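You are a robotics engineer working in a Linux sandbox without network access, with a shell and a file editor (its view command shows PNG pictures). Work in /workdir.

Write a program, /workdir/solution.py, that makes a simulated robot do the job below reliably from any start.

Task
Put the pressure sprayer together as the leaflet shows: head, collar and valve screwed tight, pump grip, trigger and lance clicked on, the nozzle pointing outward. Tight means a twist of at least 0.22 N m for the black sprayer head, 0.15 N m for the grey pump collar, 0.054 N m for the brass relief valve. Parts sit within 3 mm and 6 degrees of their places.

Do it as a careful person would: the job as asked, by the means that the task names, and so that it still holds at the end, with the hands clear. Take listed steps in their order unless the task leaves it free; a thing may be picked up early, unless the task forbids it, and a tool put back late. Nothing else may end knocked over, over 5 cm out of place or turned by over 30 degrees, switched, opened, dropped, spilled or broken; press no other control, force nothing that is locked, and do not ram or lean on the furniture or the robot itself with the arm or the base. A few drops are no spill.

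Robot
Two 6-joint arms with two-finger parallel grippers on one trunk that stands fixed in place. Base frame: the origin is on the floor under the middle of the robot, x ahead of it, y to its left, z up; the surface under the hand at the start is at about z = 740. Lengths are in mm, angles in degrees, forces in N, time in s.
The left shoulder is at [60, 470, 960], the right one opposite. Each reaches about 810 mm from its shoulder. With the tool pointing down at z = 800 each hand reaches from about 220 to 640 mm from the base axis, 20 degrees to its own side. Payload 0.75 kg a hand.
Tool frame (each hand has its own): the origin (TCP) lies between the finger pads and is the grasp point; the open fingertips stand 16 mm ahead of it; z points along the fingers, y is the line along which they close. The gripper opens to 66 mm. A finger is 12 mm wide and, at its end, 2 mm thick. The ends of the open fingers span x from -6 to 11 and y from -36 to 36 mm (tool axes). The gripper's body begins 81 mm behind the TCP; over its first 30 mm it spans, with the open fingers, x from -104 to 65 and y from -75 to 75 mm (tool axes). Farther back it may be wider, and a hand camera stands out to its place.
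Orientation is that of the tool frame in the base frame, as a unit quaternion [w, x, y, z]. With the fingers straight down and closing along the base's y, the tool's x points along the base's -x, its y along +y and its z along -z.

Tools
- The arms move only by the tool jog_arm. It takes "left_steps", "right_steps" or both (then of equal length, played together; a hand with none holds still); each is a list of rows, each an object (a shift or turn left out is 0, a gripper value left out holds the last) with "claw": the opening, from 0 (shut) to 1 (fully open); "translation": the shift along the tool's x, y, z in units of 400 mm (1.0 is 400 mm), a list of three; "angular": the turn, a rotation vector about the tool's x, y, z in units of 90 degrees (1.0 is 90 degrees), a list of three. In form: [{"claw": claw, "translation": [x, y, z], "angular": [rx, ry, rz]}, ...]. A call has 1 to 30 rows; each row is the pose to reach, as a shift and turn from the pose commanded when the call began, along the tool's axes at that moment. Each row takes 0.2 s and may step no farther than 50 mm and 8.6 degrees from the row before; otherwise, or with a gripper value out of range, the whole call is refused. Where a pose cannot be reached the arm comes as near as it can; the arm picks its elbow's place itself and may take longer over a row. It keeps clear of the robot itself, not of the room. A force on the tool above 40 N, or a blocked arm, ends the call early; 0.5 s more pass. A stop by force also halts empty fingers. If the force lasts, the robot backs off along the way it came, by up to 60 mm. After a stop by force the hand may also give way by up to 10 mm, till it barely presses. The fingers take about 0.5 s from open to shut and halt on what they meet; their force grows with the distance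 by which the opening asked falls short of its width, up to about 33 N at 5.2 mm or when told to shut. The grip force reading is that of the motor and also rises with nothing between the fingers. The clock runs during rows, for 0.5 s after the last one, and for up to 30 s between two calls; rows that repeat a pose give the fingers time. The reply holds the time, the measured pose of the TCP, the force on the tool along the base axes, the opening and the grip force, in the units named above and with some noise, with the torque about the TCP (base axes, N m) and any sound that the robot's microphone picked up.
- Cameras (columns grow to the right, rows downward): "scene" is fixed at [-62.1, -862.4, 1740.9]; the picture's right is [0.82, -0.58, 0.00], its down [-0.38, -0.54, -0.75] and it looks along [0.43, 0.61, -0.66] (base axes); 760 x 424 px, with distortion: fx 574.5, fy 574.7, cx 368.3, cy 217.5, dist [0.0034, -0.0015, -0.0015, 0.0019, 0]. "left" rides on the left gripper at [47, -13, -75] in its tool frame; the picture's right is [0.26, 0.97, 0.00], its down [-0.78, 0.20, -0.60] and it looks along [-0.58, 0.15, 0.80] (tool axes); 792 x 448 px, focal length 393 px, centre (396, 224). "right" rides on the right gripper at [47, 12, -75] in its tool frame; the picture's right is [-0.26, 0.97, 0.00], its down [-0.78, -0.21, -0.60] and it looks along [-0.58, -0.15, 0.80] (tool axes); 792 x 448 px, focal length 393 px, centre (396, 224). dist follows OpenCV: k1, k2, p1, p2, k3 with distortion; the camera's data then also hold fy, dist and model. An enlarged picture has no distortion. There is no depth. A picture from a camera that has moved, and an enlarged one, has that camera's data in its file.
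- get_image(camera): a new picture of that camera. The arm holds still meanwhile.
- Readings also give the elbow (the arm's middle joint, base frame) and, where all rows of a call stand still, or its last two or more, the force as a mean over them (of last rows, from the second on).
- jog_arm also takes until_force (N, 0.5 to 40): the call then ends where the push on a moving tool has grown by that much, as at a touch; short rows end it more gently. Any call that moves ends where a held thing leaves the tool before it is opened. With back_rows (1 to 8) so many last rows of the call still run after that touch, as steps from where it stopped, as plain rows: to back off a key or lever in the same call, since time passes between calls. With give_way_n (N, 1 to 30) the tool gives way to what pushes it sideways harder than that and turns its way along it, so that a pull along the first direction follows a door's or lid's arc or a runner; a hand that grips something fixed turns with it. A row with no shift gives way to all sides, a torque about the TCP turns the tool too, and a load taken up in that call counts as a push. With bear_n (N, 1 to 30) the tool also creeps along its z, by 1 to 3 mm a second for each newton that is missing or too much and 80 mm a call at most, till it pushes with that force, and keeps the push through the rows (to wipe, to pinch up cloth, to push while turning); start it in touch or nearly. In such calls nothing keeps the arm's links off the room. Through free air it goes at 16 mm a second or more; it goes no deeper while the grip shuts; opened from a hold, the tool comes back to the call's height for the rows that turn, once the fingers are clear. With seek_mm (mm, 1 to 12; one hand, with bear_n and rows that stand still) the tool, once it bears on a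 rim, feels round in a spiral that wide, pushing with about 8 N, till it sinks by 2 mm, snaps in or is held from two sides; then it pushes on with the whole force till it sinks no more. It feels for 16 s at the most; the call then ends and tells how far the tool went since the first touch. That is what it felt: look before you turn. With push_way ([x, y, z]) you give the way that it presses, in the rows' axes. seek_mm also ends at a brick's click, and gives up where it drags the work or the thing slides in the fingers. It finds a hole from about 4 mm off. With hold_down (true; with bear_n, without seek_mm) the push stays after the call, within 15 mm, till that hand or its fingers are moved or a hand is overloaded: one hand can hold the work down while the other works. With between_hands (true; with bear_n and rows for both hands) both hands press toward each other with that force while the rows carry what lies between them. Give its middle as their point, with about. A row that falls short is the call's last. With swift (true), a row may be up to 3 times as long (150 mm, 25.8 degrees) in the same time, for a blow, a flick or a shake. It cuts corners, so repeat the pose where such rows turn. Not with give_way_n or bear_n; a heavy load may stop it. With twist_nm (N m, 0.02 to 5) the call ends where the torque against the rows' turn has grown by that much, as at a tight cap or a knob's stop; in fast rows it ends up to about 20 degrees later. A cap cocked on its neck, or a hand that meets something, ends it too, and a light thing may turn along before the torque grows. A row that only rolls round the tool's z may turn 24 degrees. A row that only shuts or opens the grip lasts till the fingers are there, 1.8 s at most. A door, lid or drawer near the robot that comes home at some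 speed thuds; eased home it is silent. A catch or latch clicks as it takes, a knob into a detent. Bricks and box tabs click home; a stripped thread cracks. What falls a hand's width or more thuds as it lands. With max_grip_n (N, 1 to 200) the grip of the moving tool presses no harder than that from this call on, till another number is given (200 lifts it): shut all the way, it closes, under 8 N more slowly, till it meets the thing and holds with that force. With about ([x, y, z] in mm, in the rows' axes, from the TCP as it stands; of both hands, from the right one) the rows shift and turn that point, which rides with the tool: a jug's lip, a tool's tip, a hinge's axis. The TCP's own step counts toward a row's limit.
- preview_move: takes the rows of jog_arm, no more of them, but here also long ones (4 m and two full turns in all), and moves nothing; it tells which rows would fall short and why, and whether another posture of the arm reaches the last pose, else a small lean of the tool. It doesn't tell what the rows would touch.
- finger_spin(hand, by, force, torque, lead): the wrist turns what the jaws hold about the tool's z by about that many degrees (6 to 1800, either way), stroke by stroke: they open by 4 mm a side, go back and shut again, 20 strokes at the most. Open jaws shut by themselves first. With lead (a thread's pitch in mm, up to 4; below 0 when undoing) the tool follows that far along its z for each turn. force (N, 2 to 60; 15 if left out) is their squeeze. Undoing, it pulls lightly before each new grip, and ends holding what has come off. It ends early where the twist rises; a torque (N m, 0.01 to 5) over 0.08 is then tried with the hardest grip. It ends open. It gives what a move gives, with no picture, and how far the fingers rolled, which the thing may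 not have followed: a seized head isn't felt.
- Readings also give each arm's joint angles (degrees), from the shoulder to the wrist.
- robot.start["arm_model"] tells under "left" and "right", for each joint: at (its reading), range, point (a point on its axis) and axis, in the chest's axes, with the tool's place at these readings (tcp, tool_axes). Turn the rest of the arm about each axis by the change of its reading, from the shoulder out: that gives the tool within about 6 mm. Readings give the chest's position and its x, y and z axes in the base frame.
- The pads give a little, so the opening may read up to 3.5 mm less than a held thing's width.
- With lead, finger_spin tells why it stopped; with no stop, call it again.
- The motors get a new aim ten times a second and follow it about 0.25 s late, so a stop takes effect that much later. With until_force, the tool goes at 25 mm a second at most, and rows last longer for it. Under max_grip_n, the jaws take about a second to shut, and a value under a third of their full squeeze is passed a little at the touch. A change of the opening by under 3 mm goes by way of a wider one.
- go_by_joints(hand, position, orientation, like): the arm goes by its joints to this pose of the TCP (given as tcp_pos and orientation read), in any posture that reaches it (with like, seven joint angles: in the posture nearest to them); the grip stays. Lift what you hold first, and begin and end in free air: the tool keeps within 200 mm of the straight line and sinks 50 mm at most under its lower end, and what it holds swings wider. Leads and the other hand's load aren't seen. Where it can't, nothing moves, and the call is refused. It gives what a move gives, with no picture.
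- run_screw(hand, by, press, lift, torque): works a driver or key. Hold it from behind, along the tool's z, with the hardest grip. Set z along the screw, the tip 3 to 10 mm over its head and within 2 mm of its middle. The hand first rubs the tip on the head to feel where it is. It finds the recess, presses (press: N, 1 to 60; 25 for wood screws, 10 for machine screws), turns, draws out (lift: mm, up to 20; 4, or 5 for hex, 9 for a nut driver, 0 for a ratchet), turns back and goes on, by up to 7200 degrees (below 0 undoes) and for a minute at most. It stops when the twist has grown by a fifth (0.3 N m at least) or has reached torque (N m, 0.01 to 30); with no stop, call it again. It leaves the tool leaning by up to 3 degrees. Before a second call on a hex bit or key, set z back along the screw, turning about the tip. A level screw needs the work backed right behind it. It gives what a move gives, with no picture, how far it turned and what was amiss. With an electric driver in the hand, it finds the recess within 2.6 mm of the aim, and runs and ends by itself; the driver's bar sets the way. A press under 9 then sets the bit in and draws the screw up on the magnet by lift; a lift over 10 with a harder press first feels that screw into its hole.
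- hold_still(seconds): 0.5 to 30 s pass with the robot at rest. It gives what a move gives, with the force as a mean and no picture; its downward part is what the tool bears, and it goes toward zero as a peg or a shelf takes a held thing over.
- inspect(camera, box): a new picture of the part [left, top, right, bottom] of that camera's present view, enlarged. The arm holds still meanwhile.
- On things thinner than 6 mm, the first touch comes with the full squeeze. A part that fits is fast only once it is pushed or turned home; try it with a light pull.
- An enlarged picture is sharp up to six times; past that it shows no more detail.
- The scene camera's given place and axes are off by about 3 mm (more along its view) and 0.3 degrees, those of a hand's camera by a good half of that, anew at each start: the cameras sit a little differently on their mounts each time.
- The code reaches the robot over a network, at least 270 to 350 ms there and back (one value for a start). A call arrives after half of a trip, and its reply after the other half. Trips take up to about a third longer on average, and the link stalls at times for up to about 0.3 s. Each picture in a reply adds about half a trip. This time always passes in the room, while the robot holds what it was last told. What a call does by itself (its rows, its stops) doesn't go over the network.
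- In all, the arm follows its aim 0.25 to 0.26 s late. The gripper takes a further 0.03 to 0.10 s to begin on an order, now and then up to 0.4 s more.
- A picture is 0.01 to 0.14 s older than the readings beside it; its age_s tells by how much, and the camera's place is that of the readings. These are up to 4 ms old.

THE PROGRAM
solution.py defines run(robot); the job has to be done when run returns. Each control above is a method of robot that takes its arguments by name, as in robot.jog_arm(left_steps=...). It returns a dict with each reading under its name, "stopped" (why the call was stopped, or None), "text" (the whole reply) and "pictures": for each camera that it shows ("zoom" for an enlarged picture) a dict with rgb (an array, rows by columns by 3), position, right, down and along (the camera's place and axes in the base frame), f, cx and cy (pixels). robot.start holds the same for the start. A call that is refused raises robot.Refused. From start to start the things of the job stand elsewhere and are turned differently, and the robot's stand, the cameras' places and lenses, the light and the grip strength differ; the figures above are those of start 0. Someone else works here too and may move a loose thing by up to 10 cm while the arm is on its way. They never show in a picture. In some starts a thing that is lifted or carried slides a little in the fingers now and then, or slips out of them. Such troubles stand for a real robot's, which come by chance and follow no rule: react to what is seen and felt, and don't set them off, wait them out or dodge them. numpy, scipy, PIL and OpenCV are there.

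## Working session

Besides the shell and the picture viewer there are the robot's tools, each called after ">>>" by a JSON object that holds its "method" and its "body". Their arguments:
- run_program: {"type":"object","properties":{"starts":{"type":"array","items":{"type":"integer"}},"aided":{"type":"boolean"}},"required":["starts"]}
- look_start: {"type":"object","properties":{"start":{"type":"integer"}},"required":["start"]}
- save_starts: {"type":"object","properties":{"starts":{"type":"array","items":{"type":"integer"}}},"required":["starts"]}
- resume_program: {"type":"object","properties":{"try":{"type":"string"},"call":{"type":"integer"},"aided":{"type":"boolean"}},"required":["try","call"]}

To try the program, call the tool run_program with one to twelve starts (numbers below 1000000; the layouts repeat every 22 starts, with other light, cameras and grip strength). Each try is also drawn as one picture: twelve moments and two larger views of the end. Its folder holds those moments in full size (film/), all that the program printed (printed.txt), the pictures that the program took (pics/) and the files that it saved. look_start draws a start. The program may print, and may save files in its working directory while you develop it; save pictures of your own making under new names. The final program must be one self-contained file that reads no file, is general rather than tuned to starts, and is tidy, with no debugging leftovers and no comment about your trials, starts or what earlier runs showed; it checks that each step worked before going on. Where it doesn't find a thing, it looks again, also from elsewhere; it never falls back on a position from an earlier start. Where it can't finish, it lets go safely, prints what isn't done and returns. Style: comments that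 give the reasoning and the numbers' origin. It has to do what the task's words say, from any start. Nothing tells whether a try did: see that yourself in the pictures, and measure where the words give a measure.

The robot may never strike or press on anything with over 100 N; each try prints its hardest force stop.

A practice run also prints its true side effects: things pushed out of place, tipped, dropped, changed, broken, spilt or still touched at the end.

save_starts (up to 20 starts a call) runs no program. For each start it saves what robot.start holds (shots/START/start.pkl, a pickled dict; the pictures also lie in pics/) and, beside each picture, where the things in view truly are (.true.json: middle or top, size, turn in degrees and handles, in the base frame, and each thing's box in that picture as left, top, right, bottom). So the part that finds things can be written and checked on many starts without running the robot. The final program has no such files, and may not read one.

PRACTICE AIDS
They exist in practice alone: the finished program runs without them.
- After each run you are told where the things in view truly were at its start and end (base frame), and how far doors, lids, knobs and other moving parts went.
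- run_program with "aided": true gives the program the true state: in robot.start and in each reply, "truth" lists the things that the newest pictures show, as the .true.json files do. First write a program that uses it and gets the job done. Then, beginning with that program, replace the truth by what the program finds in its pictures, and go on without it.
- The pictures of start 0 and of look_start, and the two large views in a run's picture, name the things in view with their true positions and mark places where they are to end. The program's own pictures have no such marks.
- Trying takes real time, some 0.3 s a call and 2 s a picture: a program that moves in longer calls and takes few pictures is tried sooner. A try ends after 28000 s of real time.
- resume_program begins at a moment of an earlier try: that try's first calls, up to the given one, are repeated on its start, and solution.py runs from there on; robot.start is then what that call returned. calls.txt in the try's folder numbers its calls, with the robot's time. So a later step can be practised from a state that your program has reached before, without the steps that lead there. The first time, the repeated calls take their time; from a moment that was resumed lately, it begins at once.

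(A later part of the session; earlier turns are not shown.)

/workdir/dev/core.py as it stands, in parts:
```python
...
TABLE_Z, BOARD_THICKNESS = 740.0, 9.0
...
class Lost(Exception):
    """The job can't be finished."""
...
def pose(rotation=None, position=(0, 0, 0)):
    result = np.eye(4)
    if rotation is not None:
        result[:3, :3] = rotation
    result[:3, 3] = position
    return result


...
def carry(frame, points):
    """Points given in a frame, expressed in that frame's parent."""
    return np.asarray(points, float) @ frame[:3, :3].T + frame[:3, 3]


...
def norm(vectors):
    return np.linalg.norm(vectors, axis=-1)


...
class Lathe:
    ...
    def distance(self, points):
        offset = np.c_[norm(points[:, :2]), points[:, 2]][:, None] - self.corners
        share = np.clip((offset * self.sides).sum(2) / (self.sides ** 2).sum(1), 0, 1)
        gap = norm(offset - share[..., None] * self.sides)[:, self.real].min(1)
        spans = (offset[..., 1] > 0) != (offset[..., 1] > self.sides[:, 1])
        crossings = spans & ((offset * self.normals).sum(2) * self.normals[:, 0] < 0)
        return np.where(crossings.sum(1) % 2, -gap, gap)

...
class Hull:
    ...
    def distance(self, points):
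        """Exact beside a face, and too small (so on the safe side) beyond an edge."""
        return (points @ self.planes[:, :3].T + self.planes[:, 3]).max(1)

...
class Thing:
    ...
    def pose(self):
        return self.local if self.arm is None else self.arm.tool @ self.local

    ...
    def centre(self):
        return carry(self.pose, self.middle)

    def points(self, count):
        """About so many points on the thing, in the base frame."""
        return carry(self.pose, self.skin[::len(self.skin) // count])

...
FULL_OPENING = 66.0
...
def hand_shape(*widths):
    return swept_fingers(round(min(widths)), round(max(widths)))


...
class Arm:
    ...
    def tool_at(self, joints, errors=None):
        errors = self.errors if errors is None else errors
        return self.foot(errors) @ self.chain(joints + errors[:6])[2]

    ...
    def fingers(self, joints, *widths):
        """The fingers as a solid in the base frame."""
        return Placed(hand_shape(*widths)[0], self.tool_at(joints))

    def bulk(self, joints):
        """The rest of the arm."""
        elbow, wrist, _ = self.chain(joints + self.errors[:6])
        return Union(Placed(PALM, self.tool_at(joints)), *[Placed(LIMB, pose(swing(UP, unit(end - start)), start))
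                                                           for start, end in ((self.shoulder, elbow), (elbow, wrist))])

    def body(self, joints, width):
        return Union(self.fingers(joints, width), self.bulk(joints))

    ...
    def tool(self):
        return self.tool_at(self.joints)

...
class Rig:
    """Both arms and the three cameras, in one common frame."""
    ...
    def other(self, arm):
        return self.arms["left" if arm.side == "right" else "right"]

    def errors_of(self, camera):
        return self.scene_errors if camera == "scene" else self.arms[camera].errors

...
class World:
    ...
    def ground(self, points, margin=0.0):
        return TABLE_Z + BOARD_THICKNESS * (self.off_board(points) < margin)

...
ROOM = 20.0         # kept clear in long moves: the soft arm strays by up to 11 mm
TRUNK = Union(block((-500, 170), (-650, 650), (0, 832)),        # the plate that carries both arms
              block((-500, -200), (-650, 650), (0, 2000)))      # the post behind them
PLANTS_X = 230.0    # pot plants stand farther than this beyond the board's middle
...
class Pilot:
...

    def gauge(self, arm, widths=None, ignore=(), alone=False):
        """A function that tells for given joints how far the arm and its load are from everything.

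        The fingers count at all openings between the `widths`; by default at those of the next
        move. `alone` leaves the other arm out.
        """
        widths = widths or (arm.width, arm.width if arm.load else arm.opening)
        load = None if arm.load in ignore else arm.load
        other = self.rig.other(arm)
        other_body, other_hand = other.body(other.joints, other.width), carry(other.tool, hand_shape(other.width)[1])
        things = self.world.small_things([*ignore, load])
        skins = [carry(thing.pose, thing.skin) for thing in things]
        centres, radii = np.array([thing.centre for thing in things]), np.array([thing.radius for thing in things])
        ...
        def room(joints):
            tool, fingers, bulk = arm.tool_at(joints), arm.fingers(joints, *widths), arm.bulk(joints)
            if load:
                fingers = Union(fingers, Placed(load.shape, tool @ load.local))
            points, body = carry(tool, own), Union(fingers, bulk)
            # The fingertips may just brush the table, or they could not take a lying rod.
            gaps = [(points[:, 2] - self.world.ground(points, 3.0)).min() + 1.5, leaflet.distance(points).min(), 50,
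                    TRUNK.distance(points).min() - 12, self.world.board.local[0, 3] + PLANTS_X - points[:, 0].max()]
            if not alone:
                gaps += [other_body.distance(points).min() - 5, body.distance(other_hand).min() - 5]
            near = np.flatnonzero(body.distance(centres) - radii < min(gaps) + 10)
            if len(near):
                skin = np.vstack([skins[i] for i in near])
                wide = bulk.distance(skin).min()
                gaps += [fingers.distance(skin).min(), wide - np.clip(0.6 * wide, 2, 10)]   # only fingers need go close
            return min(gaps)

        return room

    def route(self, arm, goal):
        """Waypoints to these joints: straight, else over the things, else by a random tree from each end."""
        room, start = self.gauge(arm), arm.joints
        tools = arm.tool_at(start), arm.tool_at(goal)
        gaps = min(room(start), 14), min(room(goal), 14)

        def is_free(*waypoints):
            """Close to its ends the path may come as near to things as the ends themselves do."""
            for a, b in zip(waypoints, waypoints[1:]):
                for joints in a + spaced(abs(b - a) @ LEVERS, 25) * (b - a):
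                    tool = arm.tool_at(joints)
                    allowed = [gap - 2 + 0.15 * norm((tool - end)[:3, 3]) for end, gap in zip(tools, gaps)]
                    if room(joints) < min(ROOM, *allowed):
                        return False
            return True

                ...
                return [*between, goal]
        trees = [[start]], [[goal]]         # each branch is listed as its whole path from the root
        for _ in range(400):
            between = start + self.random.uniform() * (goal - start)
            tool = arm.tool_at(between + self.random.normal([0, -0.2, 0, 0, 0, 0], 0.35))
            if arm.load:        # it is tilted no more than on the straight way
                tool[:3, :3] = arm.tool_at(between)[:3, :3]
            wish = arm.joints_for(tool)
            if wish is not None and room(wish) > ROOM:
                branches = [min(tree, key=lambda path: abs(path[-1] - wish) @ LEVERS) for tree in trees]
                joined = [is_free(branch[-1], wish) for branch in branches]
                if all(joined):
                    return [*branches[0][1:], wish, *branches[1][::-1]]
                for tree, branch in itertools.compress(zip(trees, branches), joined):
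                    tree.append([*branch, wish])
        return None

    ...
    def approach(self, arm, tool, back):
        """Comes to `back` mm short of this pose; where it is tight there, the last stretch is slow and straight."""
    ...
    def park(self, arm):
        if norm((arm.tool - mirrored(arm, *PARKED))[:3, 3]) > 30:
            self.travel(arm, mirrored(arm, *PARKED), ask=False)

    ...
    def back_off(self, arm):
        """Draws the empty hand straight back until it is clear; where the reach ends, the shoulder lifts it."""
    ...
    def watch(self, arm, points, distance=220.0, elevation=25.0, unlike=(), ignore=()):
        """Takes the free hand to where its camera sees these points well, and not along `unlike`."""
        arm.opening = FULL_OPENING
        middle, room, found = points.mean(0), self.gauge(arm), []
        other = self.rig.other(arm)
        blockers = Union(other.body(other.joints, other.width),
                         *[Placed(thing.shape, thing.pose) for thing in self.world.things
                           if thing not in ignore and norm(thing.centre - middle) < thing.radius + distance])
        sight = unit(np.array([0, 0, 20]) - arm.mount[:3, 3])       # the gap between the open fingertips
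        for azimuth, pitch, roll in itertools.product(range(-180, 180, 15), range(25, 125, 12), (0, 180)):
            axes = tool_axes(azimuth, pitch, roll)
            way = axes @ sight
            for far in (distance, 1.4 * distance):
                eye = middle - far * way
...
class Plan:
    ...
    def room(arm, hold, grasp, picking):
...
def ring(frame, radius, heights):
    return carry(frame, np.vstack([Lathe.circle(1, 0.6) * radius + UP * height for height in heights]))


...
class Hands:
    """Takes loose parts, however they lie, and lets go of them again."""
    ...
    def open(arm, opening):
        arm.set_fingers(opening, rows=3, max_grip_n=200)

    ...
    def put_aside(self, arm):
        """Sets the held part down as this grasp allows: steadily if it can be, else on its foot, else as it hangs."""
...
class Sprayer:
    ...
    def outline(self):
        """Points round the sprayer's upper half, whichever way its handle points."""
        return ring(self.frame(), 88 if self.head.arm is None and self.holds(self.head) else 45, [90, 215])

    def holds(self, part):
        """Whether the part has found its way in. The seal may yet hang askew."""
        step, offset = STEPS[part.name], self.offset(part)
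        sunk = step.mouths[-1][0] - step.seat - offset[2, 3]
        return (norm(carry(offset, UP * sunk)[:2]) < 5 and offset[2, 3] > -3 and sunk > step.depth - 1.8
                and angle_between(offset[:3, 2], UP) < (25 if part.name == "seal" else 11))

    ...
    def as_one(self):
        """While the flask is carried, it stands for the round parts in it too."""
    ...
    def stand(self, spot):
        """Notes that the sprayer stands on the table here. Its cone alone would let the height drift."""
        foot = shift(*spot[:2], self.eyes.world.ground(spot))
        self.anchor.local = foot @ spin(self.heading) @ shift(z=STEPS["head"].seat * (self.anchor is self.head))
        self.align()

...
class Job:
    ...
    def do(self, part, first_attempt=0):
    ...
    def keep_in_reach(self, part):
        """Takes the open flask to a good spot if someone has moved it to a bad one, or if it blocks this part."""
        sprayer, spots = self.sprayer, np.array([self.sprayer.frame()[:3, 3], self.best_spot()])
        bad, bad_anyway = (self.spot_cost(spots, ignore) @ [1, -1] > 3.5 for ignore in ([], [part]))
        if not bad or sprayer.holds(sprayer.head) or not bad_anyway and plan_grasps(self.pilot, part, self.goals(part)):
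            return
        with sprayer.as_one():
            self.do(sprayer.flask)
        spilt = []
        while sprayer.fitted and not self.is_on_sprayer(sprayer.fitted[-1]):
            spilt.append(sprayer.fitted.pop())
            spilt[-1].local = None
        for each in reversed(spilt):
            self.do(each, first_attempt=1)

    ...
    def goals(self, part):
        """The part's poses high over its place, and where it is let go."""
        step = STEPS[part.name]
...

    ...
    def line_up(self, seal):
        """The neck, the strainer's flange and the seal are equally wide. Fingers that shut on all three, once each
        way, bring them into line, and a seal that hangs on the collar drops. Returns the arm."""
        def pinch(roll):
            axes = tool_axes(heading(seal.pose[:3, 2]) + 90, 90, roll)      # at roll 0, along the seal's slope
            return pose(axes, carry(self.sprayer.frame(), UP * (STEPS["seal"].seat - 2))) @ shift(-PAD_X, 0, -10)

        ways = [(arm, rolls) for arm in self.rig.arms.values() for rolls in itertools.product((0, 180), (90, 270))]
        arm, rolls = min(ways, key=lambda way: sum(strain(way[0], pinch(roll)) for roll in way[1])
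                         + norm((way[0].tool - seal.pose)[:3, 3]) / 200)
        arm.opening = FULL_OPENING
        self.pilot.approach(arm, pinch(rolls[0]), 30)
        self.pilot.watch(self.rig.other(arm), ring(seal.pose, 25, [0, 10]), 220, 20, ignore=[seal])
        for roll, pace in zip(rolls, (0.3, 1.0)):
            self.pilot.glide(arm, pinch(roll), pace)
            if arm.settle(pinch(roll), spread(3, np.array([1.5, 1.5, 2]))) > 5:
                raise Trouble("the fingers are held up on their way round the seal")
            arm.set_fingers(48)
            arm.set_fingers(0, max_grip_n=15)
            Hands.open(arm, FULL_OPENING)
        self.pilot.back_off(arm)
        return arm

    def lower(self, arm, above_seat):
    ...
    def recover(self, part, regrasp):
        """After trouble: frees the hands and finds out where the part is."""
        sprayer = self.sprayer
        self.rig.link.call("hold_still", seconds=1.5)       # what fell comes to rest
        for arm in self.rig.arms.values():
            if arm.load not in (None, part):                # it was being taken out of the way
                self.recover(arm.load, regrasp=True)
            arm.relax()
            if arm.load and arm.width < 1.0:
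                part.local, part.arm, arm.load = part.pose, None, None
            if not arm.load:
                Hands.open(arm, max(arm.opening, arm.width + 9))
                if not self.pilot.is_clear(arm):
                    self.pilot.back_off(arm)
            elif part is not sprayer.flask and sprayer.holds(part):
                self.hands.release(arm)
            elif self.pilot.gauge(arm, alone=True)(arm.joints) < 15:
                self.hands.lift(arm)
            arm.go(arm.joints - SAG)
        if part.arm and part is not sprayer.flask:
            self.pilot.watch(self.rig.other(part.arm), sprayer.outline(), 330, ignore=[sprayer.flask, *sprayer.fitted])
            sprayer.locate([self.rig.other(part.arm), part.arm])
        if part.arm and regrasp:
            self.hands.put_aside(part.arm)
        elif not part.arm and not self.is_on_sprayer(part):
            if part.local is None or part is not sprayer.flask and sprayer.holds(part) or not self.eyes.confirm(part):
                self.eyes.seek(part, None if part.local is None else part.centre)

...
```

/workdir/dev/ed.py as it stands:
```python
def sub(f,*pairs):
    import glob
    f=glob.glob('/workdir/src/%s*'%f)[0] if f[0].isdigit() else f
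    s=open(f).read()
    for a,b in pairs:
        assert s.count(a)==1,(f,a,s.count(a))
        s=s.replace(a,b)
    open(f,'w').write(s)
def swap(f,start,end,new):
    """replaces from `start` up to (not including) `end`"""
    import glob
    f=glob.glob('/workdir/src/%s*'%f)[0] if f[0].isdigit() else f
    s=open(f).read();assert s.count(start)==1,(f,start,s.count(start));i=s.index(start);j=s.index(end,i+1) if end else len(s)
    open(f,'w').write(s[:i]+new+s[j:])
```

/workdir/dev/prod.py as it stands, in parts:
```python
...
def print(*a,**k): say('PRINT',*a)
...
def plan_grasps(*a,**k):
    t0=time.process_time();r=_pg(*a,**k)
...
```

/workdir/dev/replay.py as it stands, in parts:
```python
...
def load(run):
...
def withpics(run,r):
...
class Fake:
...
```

```bash
cd /workdir && cat > dev/apart.py <<'E'
from replay import *
import re
for run in sorted(glob.glob('runs/%s_*'%sys.argv[1])):
    L=load(run);S=pickle.load(open(run+'/cp_strainer.pkl','rb'))
    rig=Rig(Fake(withpics(run,L[0][2])))
    for c,e in S['err'].items():rig.errors_of(c)[:]=e
    lab={}
    for l in open(run+'/out.txt'):
        m=re.match(r'\[(\d+) p\d+ \d+s\] \.*(\w+)\((.*)\)\s*$',l)
        if m:lab[int(m[1])]=m[2]
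        m=re.match(r'\[(\d+) .*CHECKPOINT (\w+)',l)
        if m:lab[int(m[1])-.5]='#'+m[2]
    a,b=rig.arms.values();out={}
    for n,(name,k,r) in enumerate(L):
        if 'left_tcp_pos' not in r:continue
        rig.link.readings=r
        if norm((a.tool-b.tool)[:3,3])>330:continue
        d=min(x.body(x.joints,x.width).distance(carry(y.tool,hand_shape(y.width)[1])).min() for x,y in((a,b),(b,a)))
        if d<20:
            part=[v for i,v in sorted(lab.items()) if i<n and v[0]=='#'][-1:];step=[v for i,v in sorted(lab.items()) if i<n and v[0]!='#'][-1:]
            key=''.join(part)+':'+''.join(step)
            if d<out.get(key,(99,))[0]:out[key]=(round(d),n)
    print(run[5:],out)
E
./py dev/apart.py 052; ./py dev/apart.py 050; cat src/85_screwing.py | sed -n 1,140p
```

```text
052_start222 {}
052_start224 {}
052_start225 {}
052_start226 {}
052_start227 {}
052_start228 {'#seal:line_up': (4, 180), '#trigger:click': (19, 926), '#trigger:release': (18, 927)}
052_start229 {}
052_start230 {'#rod:enter': (18, 395)}
052_start231 {'#seal:line_up': (-2, 177)}
052_start232 {'#barrel:enter': (16, 394), '#rod:enter': (20, 421)}
052_start233 {'#seal:line_up': (19, 188)}
052_start234 {'#seal:line_up': (6, 190)}
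050_start191 {'#barrel:enter': (20, 453)}
050_start192 {}
050_start193 {'#seal:line_up': (5, 166), '#lance:release': (18, 1054), '#lance:finish': (17, 1060)}
050_start194 {}
050_start195 {'#seal:line_up': (14, 176)}
050_start196 {}
050_start197 {}
050_start198 {}
050_start199 {'#seal:line_up': (7, 191)}
050_start200 {}
050_start201 {}
050_start206 {}
# --------------------------------------------------------------------------------------
# Screwing
# --------------------------------------------------------------------------------------

class Thread:
    """A screwed part's lead (mm a turn) and the twist that the task asks for (N m), and how it is turned.

    The hand comes from above, presses with `press` N and rolls by `span` degrees. The pressed
    flask holds about 0.03 N m for each newton and then turns on the table; that makes a clutch,
    set to some twice the twist asked, which keeps the thread from stripping.
    """

    def __init__(self, lead, twist, hold, press, span, lean=0.0):
        self.lead, self.twist, self.hold, self.press, self.span, self.lean = lead, twist, hold, press, span, lean


# The valve stands 21 mm from the pump grip: there the hand leans away, and its strokes are short.
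THREADS = {
    "head": Thread(4.0, 0.22, Hold(37, 52, 8), press=14, span=330),
    "collar": Thread(3.0, 0.15, Hold(11, 42.4, 9), press=11, span=330),
    "valve": Thread(1.25, 0.054, Hold(19.5, 15.8, 10), press=8, span=40, lean=11),
}
ROLL_LIMIT = 168.0      # the wrist rolls 175 degrees each way
SEATED = 2.5            # a gap is measured to about 1 mm
SLOW_STROKE = 35.0      # its first 10 degrees wind the wrist up; over the rest the twist is read
TWIST_ERROR = 0.03      # N m, of one such stroke


def push(sprayer, part, force):
    """A downward force on the part that points into the flask's foot, and so doesn't tip it."""
    step = STEPS[part.name]
    return force * (sprayer.frame()[:3, :3] @ [-0.6 * step.aside / step.seat, 0, -1])


def screwing_pose(sprayer, part, frame, roll, back):
    """The tool round the part, with the wrist's axis through it. At roll 0 the fingers shut across the handle."""
    thread, towards = THREADS[part.name], heading(sprayer.head.pose[:3, 0])
    return (shift(*carry(frame, UP * thread.hold.height)) @ pose(tool_axes(towards, 90 - thread.lean, roll))
            @ shift(z=-thread.hold.depth - back))


def best_screwing(sprayer, part, arms):
    """The least strain with which the part can be screwed as the sprayer stands, and the arm and roll for it."""
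    seat = sprayer.place(part, STEPS[part.name].seat)
    ways = []
    for arm, roll in itertools.product(arms, (0, 180)):
        ends = screwing_pose(sprayer, part, seat, roll - 20, 40), screwing_pose(sprayer, part, seat, roll + 20, 0)
        ways.append((sum(min(9, strain(arm, end)) for end in ends), arm, roll))
    return min(ways, key=lambda way: way[0])


class Screwer:
    """Screws one part down from where it rests on its thread; the other hand watches."""

    def __init__(self, job, part):
        self.pilot, self.eyes, self.sprayer = job.pilot, job.eyes, job.sprayer
        self.part, self.thread = part, THREADS[part.name]
        self.opening = min(FULL_OPENING, self.thread.hold.width * 1.2 + 4.5)
        _, self.arm, self.side = best_screwing(self.sprayer, part, job.rig.arms.values())
        self.watcher = job.rig.other(self.arm)
        # Where the handle or the valve is in the fingers' circle, they rise to wind back.
        self.hemmed = part is self.sprayer.head or job.world.parts["valve"] in self.sprayer.fitted

    def grip_pose(self, roll, back=0.0):
        return screwing_pose(self.sprayer, self.part, self.part.pose, roll, back)

    def first_roll(self):
        """The roll at which a stroke begins, and how far the wrist can turn from there."""
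        if self.thread.lean:
            return self.side - self.thread.span / 2, self.thread.span
        wrist = np.degrees(self.arm.solve(self.grip_pose(0))[5] - self.arm.errors[5])
        roll = -ROLL_LIMIT - wrist
        if self.hemmed:
            roll += max(0, (-roll + 15) % 180 - 30)     # within 15 degrees of square to the handle
        return roll, min(self.thread.span, ROLL_LIMIT - wrist - roll)

    @staticmethod
    def rolling(aim, angle):
        """Rows that roll the hand. It winds back (below 0) faster than it screws."""
        count = int(abs(angle) / (10 if angle > 0 else 22)) + 1
        return [aim @ spin(angle * (i + 1) / count) for i in range(count)]

    def take_place(self):
        """Brings the open fingers round the part, wound back. Returns how far they can turn."""
        arm, (roll, span) = self.arm, self.first_roll()
        target = self.grip_pose(roll)
        joints = arm.joints_for(target, -1)
        if joints is None:
            raise NoWay(f"the {self.part.name} is out of the reach of an upright hand")
        now = inverse(target) @ arm.tool
        if norm(now[:2, 3]) > 8 or abs(now[2, 3]) > 40 or angle_between(now[:3, 2], UP) > 7:
            if not self.pilot.is_clear(arm):
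                self.pilot.back_off(arm)
            arm.opening = self.opening
            self.pilot.approach(arm, target, 25)
        elif abs(joints[5] - arm.joints[5]) > 0.1:
            arm.send(self.rolling(arm.aim, np.degrees(joints[5] - arm.joints[5])))
        if norm((arm.tool - target)[:3, 3]) > 12:
            arm.settle(self.grip_pose(roll, 22), spread(3, np.array([2, 2, 6])))
            self.pilot.glide(arm, target)
        if arm.settle(target, spread(np.array([1.5, 1.5, 4]), np.array([1.2, 1.2, 1.6]))) > 5:
            raise Trouble(f"the fingers are held up on their way round the {self.part.name}")
        return span

    def strokes(self, angle, count=1):
        """Shuts, presses, turns, eases and opens; between strokes the hand winds back."""
        arm, rows = self.arm, []
        arm.relax()
        eased = arm.aim
        pressed = arm.chain(arm.pressing(arm.joints, push(self.sprayer, self.part, self.thread.press)))[2]
        between = [blend(eased, pressed, share) for share in np.linspace(0, 1, int(self.thread.press / 4) + 2)[1:]]
        for stroke in range(count):
            rows += [(aim, self.opening) for aim in self.rolling(eased @ spin(angle), -angle) + [eased] if stroke]
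            rows += [(aim, 0) for aim in [eased, *between, *self.rolling(pressed, angle)]]
            rows += [(aim @ spin(angle), 0) for aim in [*between[::-1], eased, eased]]
            rows.append((eased @ spin(angle), self.opening))
        arm.send(*zip(*rows), max_grip_n=200)
        self.turned(angle * count)

    def turned(self, angle):
        descent = np.clip(self.gap, 0, self.thread.lead * angle / 360)
        self.part.local = self.part.local @ spin(-angle) @ shift(z=-descent)
        if self.hemmed:
            self.pilot.glide(self.arm, self.arm.tool @ shift(z=-25))

    def mean_twist(self, count, angle):
        """Turns on in small steps, and averages the readings, which scatter by 0.04 N m."""
        twists = []
        for _ in range(count):
            self.arm.send(self.rolling(self.arm.aim, angle / count))
            twists.append(self.arm.reading("moment")[2])
        return np.mean(twists)

    def tighten(self):
        """One slow stroke. Returns the twist that the part bore, beyond the wrist's own friction."""
        arm, count = self.arm, 4 if self.thread.twist > 0.1 else 10
        friction = self.mean_twist(count // 2, 12)
        arm.send(self.rolling(arm.aim, -12))
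        arm.relax()
        arm.set_fingers(0, max_grip_n=200)
```

```bash
cd /workdir && sed -n 60,190p src/80_sprayer.py; cat dev/x_after.py; sed -n 80,140p dev/prod.py
```

```text
        return inverse(self.place(part, STEPS[part.name].seat)) @ part.pose

    def align(self):
        """Takes all fitted parts along to where the anchor was seen."""
        frame = self.frame()
        self.flask.local = frame
        for part in self.fitted:
            part.local = frame @ shift(STEPS[part.name].aside, 0, STEPS[part.name].seat)

    def add(self, part):
        self.fitted.append(part)
        self.align()

    def outline(self):
        """Points round the sprayer's upper half, whichever way its handle points."""
        return ring(self.frame(), 88 if self.head.arm is None and self.holds(self.head) else 45, [90, 215])

    def holds(self, part):
        """Whether the part has found its way in. The seal may yet hang askew."""
        step, offset = STEPS[part.name], self.offset(part)
        sunk = step.mouths[-1][0] - step.seat - offset[2, 3]
        return (norm(carry(offset, UP * sunk)[:2]) < 5 and offset[2, 3] > -3 and sunk > step.depth - 1.8
                and angle_between(offset[:3, 2], UP) < (25 if part.name == "seal" else 11))

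    @contextlib.contextmanager
    def as_one(self):
        """While the flask is carried, it stands for the round parts in it too."""
        flask, bare, fitted = self.flask, self.flask.shape, self.fitted
        flask.shape = Union(bare, *[Placed(part.shape, shift(z=STEPS[part.name].seat)) for part in fitted])
        self.fitted = []
        for part in fitted:
            part.local = None
        yield
        flask.shape, self.fitted = bare, fitted
        self.align()

    def locate(self, arms):
        """Measures the sprayer from these hands. It may have been turned on the table, or moved."""
        views, flask = self.eyes.views(arms, self.outline()), self.flask
        self.stand(self.frame()[:3, 3])
        if self.anchor is flask:
            seen = any(self.eyes.fit(views, {flask: doubt(flask, 0, [mm, mm, 0.7])}) for mm in (3, 12))
        elif not (seen := self.find_head(views, 0.7)) and self.eyes.fit(views, {flask: doubt(flask, 0, [12, 12, 0.7])}):
            self.stand(flask.pose[:3, 3])
            seen = self.find_head(views, 0.7)
        if not seen:
            self.seek()
            raise Trouble("the sprayer is not where it stood")
        self.align()
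        return views

    def stand(self, spot):
        """Notes that the sprayer stands on the table here. Its cone alone would let the height drift."""
        foot = shift(*spot[:2], self.eyes.world.ground(spot))
        self.anchor.local = foot @ spin(self.heading) @ shift(z=STEPS["head"].seat * (self.anchor is self.head))
        self.align()

    def find_head(self, views, height_doubt):
        """Most of the head looks the same all round, so its handle alone has to match too."""
        head = self.head
        doubts = doubt(head, 0, [3, 3, height_doubt], 3)
        if self.eyes.fit(views, {head: doubts}):
            sightings = [Sighting(view, head, self.eyes.world.things, 1.2) for view in views]
            matches = np.concatenate([s.matches()[norm((s.points - head.pose[:3, 3])[:, :2]) > 30] for s in sightings])
            if matches.sum() / (len(matches) + 5) > SEEN:
                return True
        # A tight valve takes the sprayer round its own axis.
        turns = [spin(yaw) for yaw in range(0, 360, 6)]
        turns += [shift(VALVE_HOLE) @ spin(-yaw) @ shift(-VALVE_HOLE) for yaw in range(6, 100, 6)]
        return self.eyes.search(views, head, [head.local @ each for each in turns], doubts)

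    @property
    def heading(self):
        return heading(self.frame()[:3, 0])

    def turn(self, angle):
        """Notes a turn of the whole sprayer."""
        self.head.local = self.head.local @ spin(angle)
        self.align()

    def seek(self):
        """Looks round the sprayer's last place for the flask's body; its neck may be covered."""
        body = Thing("flask", Lathe(*FLASK_BODY, (0, 133)), self.flask.colour)
        poses = {part: part.local for part in [self.flask, *self.fitted]}
        tints = self.eyes.scan(ring(self.frame(), 100, [20, 150]), 380, 35, poses)
        for part in poses:
            part.local = None
        self.eyes.world.find(body, tints)
        for part, local in poses.items():
            part.local = local
        if body.local is not None and body.local[2, 2] > 0.95:
            self.stand(body.local[:3, 3])
        elif body.local is not None and self.fitted:
            raise Lost("the sprayer lies on its side")

    def look_at(self, part, arms):
        """Measures a part that was let go on the sprayer. True if it is seen to have found its way in."""
        step, yaw = STEPS[part.name], spin(heading(self.offset(part)[:3, 0]))
        low, high = (self.place(part, height) @ yaw for height in (step.seat, step.seat + step.rest))
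        points = np.vstack([carry(frame, part.skin) for frame in (low, high)])
        views = self.eyes.views(arms, points[points[:, 2] > self.frame()[2, 3] + step.mouths[-1][0] - 15], 22)
        heights = np.arange(step.seat, min(step.mouths[0][0], step.seat + 30) + 1, 1.5)
        guesses = [self.place(part, height) @ yaw for height in heights]
        if part.name == "seal":     # one side down on the flange, the other caught on the collar
            guesses += [low @ spin(side) @ shift(aside, 0, rise) @ pose(turn_y(np.radians(tilt)))
                        for side in range(0, 360, 20) for aside, rise, tilt in ((1, 4.2, 12), (3, 6, 17))]
        before = part.local
        seen = self.eyes.search(views, part, guesses + [before], doubt(part, 2, 1.5))
        # The rim below can pass for a missing part: for a tube's flange by up to 0.46, and fully for the seal.
        if (part.name in ("strainer", "barrel") and seen < 0.51
                or part.name == "seal" and not self.eyes.has_colour(views, part)):
            part.local, seen = before, 0.0
        if not part.turned and not seen:
            guesses = [blend(low, high, share) @ spin(angle)
                       for share in spaced(step.rest, 4) for angle in range(0, 360, 6)]
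            seen = self.eyes.search(views, part, guesses, doubt(part, 1, 2, 3))
        if not seen or part is self.head and not self.find_head(views, 1.0):
            return False
        anchor = self.anchor
        self.eyes.fit(views, {part: doubt(part, 1, 0.7), anchor: doubt(anchor, 0, [1.5, 1.5, 1], 1.5)})
        self.align()
        return self.holds(part)


# practice only: goes on after a drop in an earlier try; chosen by the robot's time
CASES=[(2008,'046_start178','lance',(508,-228,756)),(732,'046_start182','barrel',(386,-37,760)),(1065,'046_start175','collar',(433,-307,750))]
def run(robot):
    global STOP_AFTER
    t,r,name,near=min(CASES,key=lambda c:abs(c[0]-robot.start['t']));STOP_AFTER=name
    spy=Spy(robot);S=pickle.load(open('/workdir/runs/%s/cp_%s.pkl'%(r,name),'rb'));spy.start=pickle.load(open(S['start'],'rb'));_st.update(n=S['n'],start=S['start'])
    def go(job):
        job_restore(job,S);job.proven=True;job.rig.link.call('hold_still',seconds=.5)
        for a in job.rig.arms.values():a.opening=66;a.go(a.joints-SAG)
        p=job.world.parts[name];job.eyes.seek(p,np.array(near,float));job.do(p)
    Job.run=go
    try:_run(spy)
    except Exception:say('CRASH',traceback.format_exc())
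    say('END cpu %.0f'%time.process_time())
    job.yaw=X['yaw'];job.clicked={P[n] for n in X['clicked']};job.sprayer.fitted=[P[n] for n in X['fitted']];job.eyes.boards=X['boards'];job.pilot.random=X['rng'];job.rig.link.readings=X['readings']
_do=Job.do
class Enough(Exception):pass
def _do2(s,part,**k):
    checkpoint(part.name,s.rig,s.world,job_state(s));t0,n0,c0=_st['t'],_st['n'],time.process_time();_do(s,part,**k)
    say('DONE',part.name,'%.0fs %d calls cpu%.0f'%(_st['t']-t0,_st['n']-n0,time.process_time()-c0))
    if part.name==STOP_AFTER:raise Enough()
Job.do=_do2
_run=run
def run(robot):
    spy=Spy(robot)
    if RESUME:
        S=pickle.load(open(glob.glob('/workdir/runs/%s*/cp_%s.pkl'%RESUME)[0],'rb'));spy.start=pickle.load(open(S['start'],'rb'));_st.update(n=S['n'],start=S['start'])
        def go(job):
            job_restore(job,S)
            if 'left_tcp_pos' in robot.start:job.rig.link.readings=robot.start
            P=list(job.world.parts.values())
            for p in P[P.index(job.world.parts[RESUME[1]]):]:job.do(p)
        Job.run=go
    else:
        _st['start']='/workdir/cache/'+_key(robot.start)+'_start.pkl';pickle.dump(dict(robot.start),open(_st['start'],'wb'))
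    try:_run(spy)
    except Enough:pass
    except Exception:say('CRASH',traceback.format_exc())
    say('END cpu %.0f'%time.process_time())
```

```bash
cd /workdir && cat src/70_eyes.py; cat dev/fake.py; grep -n "class Trouble" -B1 -A12 src/10_geometry.py
```

```text
# --------------------------------------------------------------------------------------
# Looking for things and at them
# --------------------------------------------------------------------------------------

SEEN = 0.42     # in enlarged pictures a part matches by 0.45 to 0.9, an empty place by under 0.35


def doubt(thing, tilt, mm, yaw=None):
    """The spread of a thing's pose. The turn of a round thing about its axis can't be seen."""
    return spread([tilt, tilt, 0 if thing.turned else tilt if yaw is None else yaw], np.array(mm))


def ring(frame, radius, heights):
    return carry(frame, np.vstack([Lathe.circle(1, 0.6) * radius + UP * height for height in heights]))


class Eyes:
    """Keeps the world's things where the cameras see them."""

    def __init__(self, rig, world, pilot):
        self.rig, self.world, self.pilot = rig, world, pilot
        self.boards = {}

    @staticmethod
    def sweep(arm, tool):
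        """A move high over the table. It may end early without harm, since pictures are placed by the readings."""
        if arm.joints_for(tool) is not None:
            with contextlib.suppress(Trouble):
                arm.follow([arm.joints_for(tool)], rest=1)

    def survey(self):
        """Looks over the table with all cameras, calibrates them and finds the board and the parts."""
        rig, world = self.rig, self.world
        for arm in rig.arms.values():
            self.sweep(arm, mirrored(arm, *PARKED))
            arm.go(arm.joints_for(mirrored(arm, *PARKED)))
        for rise in (0, 15, 30):
            views = [rig.look("scene")] + [rig.zoom("scene", middle, 190) for middle in SCENE_DETAILS]
            for arm in rig.arms.values():
                for stop in SURVEY:
                    self.sweep(arm, shift(z=rise) @ mirrored(arm, *stop))
                    views.append(rig.look(arm.side))
                self.sweep(arm, mirrored(arm, *PARKED))
            views = [view for view in views if view is not None]
            sightings, points = calibrate(rig, views)
            if min(sightings[side] for side in SIDES) > 150:
                break
        else:
            raise Trouble("the cameras show too little to calibrate them")
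        tints = [Tints(view, self.boards) for view in views]
        world.find_board(tints)
        points = points[world.on_table(points)]
        level(rig, views, points, world.ground(points))
        # The grain may show in one corner of the table only, so the board's edges have the last word.
        level(rig, views, world.board_corners(views), TABLE_Z + BOARD_THICKNESS)
        world.fit_board(views)
        # Large parts come first: what is found hides no longer as a small part of its colour.
        for part in sorted(world.parts.values(), key=lambda part: (part.name not in HOLDERS, -part.radius)):
            world.find(part, tints)
        for part in world.parts.values():
            if part.local is None and world.find(part, tints) <= FOUND:
                with contextlib.suppress(Trouble):      # then it is looked for again in its turn
                    self.seek(part)

    def views(self, arms, points, margin=8.0):
        """Enlarged pictures of the points from those of these hands that see them."""
        views = [self.rig.zoom(arm.side, points, margin) for arm in arms]
        if not any(views):
            raise Trouble("no hand's camera looks that way")
        return [view for view in views if view is not None]

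    def fit(self, views, doubts):
        """Fits the things to the views, and returns those that are seen. The others stay where they were."""
        before = {thing: thing.local for thing in doubts}
        quality = Fit(views, doubts, self.world.things).quality
        for thing in doubts:
            if quality[thing] < SEEN:
                thing.local = before[thing]
        return [thing for thing in doubts if quality[thing] >= SEEN]

    def search(self, views, thing, guesses, doubts):
        """Fits the thing from the few guesses whose edges lie closest to the pictures'.

        Returns how well it matches, or 0 if it isn't seen.
        """
        before, merits, best = thing.local, [], (SEEN, None)
        for thing.local in guesses:
            sightings = [Sighting(view, thing, self.world.things, 12.0) for view in views]
            near = np.concatenate([(s.strengths * np.exp(-s.offsets ** 2 / 8)).max(1, initial=0) for s in sightings])
            merits.append(near.sum() / (len(near) + 10))
        for index in np.argsort(merits)[:-5:-1]:
            thing.local = guesses[index]
            quality = Fit(views, {thing: doubts}, self.world.things).quality[thing]
            if quality > best[0]:
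                best = quality, thing.local
        thing.local = before if best[1] is None else best[1]
        return 0.0 if best[1] is None else best[0]

    def has_colour(self, views, part):
        """Whether the views show the part's colour on a third of what should be seen of it."""
        skin, shares = carry(part.pose, part.skin), [0.0]
        for view in views:
            points = skin[in_sight(view, skin, self.world.things), None]
            if len(points):
                shares += list(likeness(view.sample(points, 0.3), self.boards[view.camera], part.colour).flat)
        return np.mean(shares) > 0.33

    def look_in_hand(self, arm, others=()):
        """Measures how the part sits in the fingers; it may have slid down or swung about the pads."""
        part = arm.load
        views = self.views([arm, *others], carry(part.pose, part.skin), 20)
        if not self.fit(views, {part: doubt(part, 4, 2.5)}):
            pads, down = np.add(PADS, (PAD_X, 0, 0)), -arm.tool[2, :3]
            guesses = [pose(turn_y(np.radians(angle)), pads + slide * down) @ shift(*-pads) @ part.local
                       for angle in range(-72, 73, 6) for slide in (0, 4, 8)]
            if self.search(views, part, guesses, doubt(part, 4, 2.0)):
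                return
            if others:
                raise Trouble(f"the {part.name} is not to be seen in the fingers")
            self.pilot.watch(self.rig.other(arm), part.points(20), 280, 20, ignore=[part])
            self.look_in_hand(arm, [self.rig.other(arm)])

    def look_round(self, points, distance, elevation, picture, ignore=()):
        """Two pictures of the points from differing sides, by the nearest hands that are free."""
        arms = sorted((arm for arm in self.rig.arms.values() if not arm.load),
                      key=lambda arm: norm(arm.shoulder - points.mean(0)))
        views = []
        for arm in arms:
            with contextlib.suppress(NoWay):
                while len(views) < 2:
                    unlike = [unit(points.mean(0) - view.frame[:3, 3]) for view in views]
                    self.pilot.watch(arm, points, distance, elevation, unlike, ignore)
                    views += picture(arm)
        return views

    def confirm(self, part):
        """Looks closely at a loose part, whose outline may be alike either way up. True if it is there."""
        points, flip = part.points(20), pose(turn_x(np.pi), part.middle) @ shift(*-part.middle)
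        guesses = [part.local] + [part.local @ flip] * (part.turned and part.name != "seal")
        views = self.look_round(points, 170 + 2 * part.radius, 45, lambda arm: self.views([arm], points, 15), [part])
        return bool(views and self.search(views, part, guesses, doubt(part, 4, 2.5)))

    def scan(self, points, distance, elevation, ignore=()):
        """The colours in wide pictures of the table round these points."""
        views = self.look_round(points, distance, elevation, lambda arm: [self.rig.look(arm.side)], ignore)
        views.append(self.rig.zoom("scene", points.mean(0), 190))
        return [Tints(view, self.boards) for view in views if view is not None]

    def seek(self, part, near=None):
        """Finds a loose part anew: first round a point, then all over the table."""
        part.local = part.arm = None
        board = self.world.board.local
        areas = [carry(board, (x, y, 0)) for y in (-420, -140, 140, 420) for x in (-230, 20)]
        if near is not None:
            areas = [np.r_[near[:2], TABLE_Z]] + sorted(areas, key=lambda area: norm(area - near))
        tints = []
        for area in areas:
            tints += self.scan(ring(shift(*area), 70, [15]), 300, 55)
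            self.world.find(part, tints, least=FOUND - 0.07)       # a poor match is worth a close look
            if part.local is not None and self.confirm(part):
                return
            part.local = None
        raise Lost(f"the {part.name} is nowhere to be seen on the table")


"""kinematic stand-in: checks planning over layouts without vision or contact"""
import sys,os,json,pickle
os.makedirs('/tmp/fake%s'%sys.argv[1],exist_ok=True);os.chdir('/tmp/fake%s'%sys.argv[1])
exec(compile(''.join(open('/workdir/dev/'+f).read() for f in('core.py','hook.py','prod.py')),'/workdir/solution.py','exec'))
SHOTS=False
class Robot:
    class Refused(Exception):pass
    def __init__(s,start):s.start=start;s.r={k:v for k,v in start.items() if k not in('pictures','truth')};s.job=None;s.t=0;s.n=0
    def _set(s,arm,aim,opening):
        q=arm.solve(aim)+SAG-s.lag(arm,arm.solve(aim));T=arm.chain(q)[2];sg=[-1,1,1,-1,1,-1] if arm.side=='left' else 1
        s.r=dict(s.r,**{arm.side+'_tcp_pos':T[:3,3],arm.side+'_orientation':np.roll(Rotation.from_matrix(T[:3,:3]).as_quat(),1),arm.side+'_joint angles':list(np.insert(np.degrees(q)*sg,2,0)),arm.side+'_grip_width':opening if opening else (s.r[arm.side+'_grip_width']-6 if s.was.get(arm.side) else s.r[arm.side+'_grip_width'])})
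        s.was[arm.side]=opening
    was={};at={}
    def lag(s,arm,a):
        q=s.at[arm.side]=np.clip(s.at.get(arm.side,a),a-STICTION,a+STICTION);return a-q
    def _reply(s,dt):s.t+=dt+.9;_st['t']=s.t;_st['n']+=1;return dict(s.r,text='',stopped=None)
    def jog_arm(s,**k):
        for arm in s.job.rig.arms.values():
            for row in k.get(arm.side+'_steps',[]):s._set(arm,arm.aim@twist_pose(np.r_[np.array(row['angular'])*np.pi/2,np.array(row['translation'])*400]),row['claw']*66);s.t+=.2
        return s._reply(0)
    def go_by_joints(s,hand,position,orientation,like):
        arm=s.job.rig.arms[hand];s._set(arm,pose(Rotation.from_quat(np.roll(orientation,-1)).as_matrix(),position),arm.opening);return s._reply(1)
    def hold_still(s,seconds):return s._reply(seconds)
def layout(job,n):
    T={}
    for f in glob.glob('/workdir/shots/%d/pics/*.true.json'%n):
        for t in json.load(open(f))['things']:T[t['name'].split()[-1].replace('tube','strainer')]=t
    W=job.world;k=next(k for k in('seal','rod') if k in T);W.board.local=shift(*(T[k]['centre'][:2]-HOLDERS[k][:2,3]),749)
    for f in W.fixtures.values():f.local=W.board.local
    for p in W.parts.values():
        if p.name in HOLDERS:p.local=W.board.local@HOLDERS[p.name]
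        elif p.name in T:t=T[p.name];p.local=shift(*t['centre'])@spin(t['yaw'])@pose(turn_x(np.radians(t['tilt'] if t['tilt']>45 else 0)))@shift(*-p.middle);p.local=shift(z=W.ground(p.centre,5)-carry(p.local,p.skin)[:,2].min())@p.local
    for p in W.parts.values():
        if p.local is None:p.local=shift(*job.hands.free_spots(p,np.array([500,0,740]))[0]);say('hidden',p.name)
def make(n):
    R=Robot(pickle.load(open('/workdir/shots/%d/start.pkl'%n,'rb')));R.at={};R.was={};job=R.job=Job(R);layout(job,n)
    for arm in job.rig.arms.values():arm.go(arm.joints_for(mirrored(arm,*PARKED)))
    return job
Eyes.views=lambda s,arms,*a:[None];Eyes.fit=lambda s,v,d:list(d);Sprayer.find_head=lambda s,v,d:True;Eyes.confirm=lambda s,p:True
class Sighting:
    def __init__(s,*a):s.points=[0]*30
def _look(s,p,arms):
    st=STEPS[p.name];p.local=s.place(p,st.seat+min(st.rest,s.offset(p)[2,3])*(p.name in THREADS))@spin(heading(s.offset(p)[:3,0]));return True
Sprayer.look_at=_look
_strokes=Screwer.strokes
def _s(s,angle,count=1):_strokes(s,angle,count);s.part.local=shift(z=-min(s.sprayer.offset(s.part)[2,3],angle*count/360*s.thread.lead))@s.part.local
_tight=Screwer.tighten
def _t(s):
    _tight(s);s.part.local=shift(z=-s.sprayer.offset(s.part)[2,3])@s.part.local
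    if s.part.name=='collar':s.sprayer.turn(np.random.uniform(0,360))
    return 1.
Screwer.tighten=_t
_click=Job.click
def _c(s,arm):s.lower(arm,0);s.clicked.add(arm.load);s.hands.release(arm)
Job.click=_c
if __name__=='__main__':
  for n in map(int,sys.argv[2:]):
    say('LAYOUT',n);np.random.seed(n);job=make(n);res=[];t0=time.process_time();print=lambda *a:(res.append(a[0]),say('PRINT',*a))
    try:
        for p in job.world.parts.values():_do(job,p)
    except Lost as e:res.append(str(e))
    except Exception:res.append(traceback.format_exc())
    builtins.print(n,'t%.0f cpu%.0f'%(_st['t'],time.process_time()-t0),job.sprayer.frame()[:2,3].round(),list(dict.fromkeys(res)),flush=True)
33-
34:class Trouble(Exception):
35-    """A step did not work; the message says what was seen or felt."""
36-
37-
38-class NoWay(Trouble):
39-    """A move was not begun, because it is out of reach or something is in the way."""
40-
41-
42-class Lost(Exception):
43-    """The job can't be finished."""
44-
45-
46-# --------------------------------------------------------------------------------------
```

```bash
cd /workdir && cp -r src cache/src_052 && cat > /tmp/e.py <<'E'
from ed import *
sub('60',
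('def gauge(self, arm, widths=None, ignore=(), alone=False):','def gauge(self, arm, widths=None, ignore=(), alone=False, each=False):'),
("move. `alone` leaves the other arm out.","move. `alone` leaves the other arm out. With `each` it tells all the gaps, not only the least."),
("""            # The fingertips may just brush the table, or they could not take a lying rod.
            gaps = [(points[:, 2] - self.world.ground(points, 3.0)).min() + 1.5, leaflet.distance(points).min(), 50,
                    TRUNK.distance(points).min() - 12, self.world.board.local[0, 3] + PLANTS_X - points[:, 0].max()]
            if not alone:
                gaps += [other_body.distance(points).min() - 5, body.distance(other_hand).min() - 5]
            near = np.flatnonzero(body.distance(centres) - radii < min(gaps) + 10)
            if len(near):
                skin = np.vstack([skins[i] for i in near])
                wide = bulk.distance(skin).min()
                gaps += [fingers.distance(skin).min(), wide - np.clip(0.6 * wide, 2, 10)]   # only fingers need go close
            return min(gaps)
""",
"""            # The fingertips may just brush the table, or they could not take a lying rod.
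            gaps = [(points[:, 2] - self.world.ground(points, 3.0)).min() + 1.5, leaflet.distance(points).min(),
                    TRUNK.distance(points).min() - 12, self.world.board.local[0, 3] + PLANTS_X - points[:, 0].max()]
            if not alone:
                gaps.append(min(other_body.distance(points).min(), body.distance(other_hand).min()) - 5)
            gaps = np.r_[np.full(len(things), 50.0), gaps]
            near = np.flatnonzero(body.distance(centres) - radii < (ROOM if each else gaps.min()) + 10)
            if len(near):
                skin = np.vstack([skins[i] for i in near])
                wide = bulk.distance(skin)
                least = np.minimum(fingers.distance(skin), wide - np.clip(0.6 * wide, 2, 10))   # only fingers go close
                gaps[near] = np.minimum.reduceat(least, np.cumsum([0] + [len(skins[i]) for i in near[:-1]]))
            return gaps if each else gaps.min()
"""),
("""        room, start = self.gauge(arm), arm.joints
        tools = arm.tool_at(start), arm.tool_at(goal)
        gaps = min(room(start), 14), min(room(goal), 14)
""","""        room, start = self.gauge(arm, each=True), arm.joints
        tools = arm.tool_at(start), arm.tool_at(goal)
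        gaps = np.minimum([room(start), room(goal)], 14)
"""),
('"""Close to its ends the path may come as near to things as the ends themselves do."""','"""Close to an end the path may come as near to a thing as that end does, but to no other."""'),
("if room(joints) < min(ROOM, *allowed):","if np.any(room(joints) < np.minimum(*allowed).clip(max=ROOM)):"),
("if wish is not None and room(wish) > ROOM:","if wish is not None and tool[2, 3] < TABLE_Z + 450 and room(wish).min() > ROOM:"),
)
sub('90',
("""        arm.opening = FULL_OPENING
        self.pilot.approach(arm, pinch(rolls[0]), 30)
        self.pilot.watch(self.rig.other(arm), ring(seal.pose, 25, [0, 10]), 220, 20, ignore=[seal])
""","""        arm.opening = FULL_OPENING
        self.pilot.park(self.rig.other(arm))        # the gripper's motor sweeps a wide circle as the hand rolls
        self.pilot.approach(arm, pinch(rolls[0]), 30)
"""),
("""            Hands.open(arm, FULL_OPENING)
        self.pilot.back_off(arm)
""","""            Hands.open(arm, FULL_OPENING)
        self.pilot.back_off(arm)
        self.pilot.watch(self.rig.other(arm), ring(seal.pose, 25, [0, 10]), 220, 20, ignore=[seal])
"""),
("""        if not bad or sprayer.holds(sprayer.head) or not bad_anyway and plan_grasps(self.pilot, part, self.goals(part)):
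            return
        with sprayer.as_one():
""","""        if bad and not sprayer.holds(sprayer.head):
            if bad_anyway or not plan_grasps(self.pilot, part, self.goals(part)):
                self.move_open_flask()

    def move_open_flask(self):
        \"\"\"Stands the flask anew with what is in it, and puts back what has fallen out.\"\"\"
        sprayer = self.sprayer
        with sprayer.as_one():
"""),
("""        if part.arm and part is not sprayer.flask:
            self.pilot.watch(self.rig.other(part.arm), sprayer.outline()""",
"""        if part is not sprayer.flask and sprayer.has_fallen:
            if part.arm:
                self.hands.put_aside(part.arm)
            elif part.local is not None and part.centre[2] > TABLE_Z + 100:     # it fell with the flask
                part.local = None
            self.move_open_flask()
        if part.arm and part is not sprayer.flask:
            self.pilot.watch(self.rig.other(part.arm), sprayer.outline()"""),
)
sub('80',
("""        if body.local is not None and body.local[2, 2] > 0.95:
            self.stand(body.local[:3, 3])
        elif body.local is not None and self.fitted:
            raise Lost("the sprayer lies on its side")
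""","""        if body.local is not None:
            self.flask.local = body.local
            if not self.has_fallen:
                self.stand(body.local[:3, 3])
            elif self.anchor is self.head:
                raise Lost("the sprayer lies on its side")

    @property
    def has_fallen(self):
        return self.flask.pose[2, 2] < 0.95
"""))
E
./py /tmp/e.py && ./build dev/prod.py && git diff --no-index --stat cache/src_052 src | tail -5; grep -n "PARKED =" src/*.py; cat dev/par.sh
```

```text
src/40_camera.py:232:PARKED = (300, 600, 1060, 20, 90, 0)
#!/bin/bash
# par.sh script args... : splits args over 2 processes
s=$1; shift; n=$(( ($#+1)/2 )); ./py $s "${@:1:$n}" > /tmp/pa.txt 2>&1 & ./py $s "${@:$((n+1))}" > /tmp/pb.txt 2>&1; wait; cat /tmp/pa.txt /tmp/pb.txtbash: git: command not found
```

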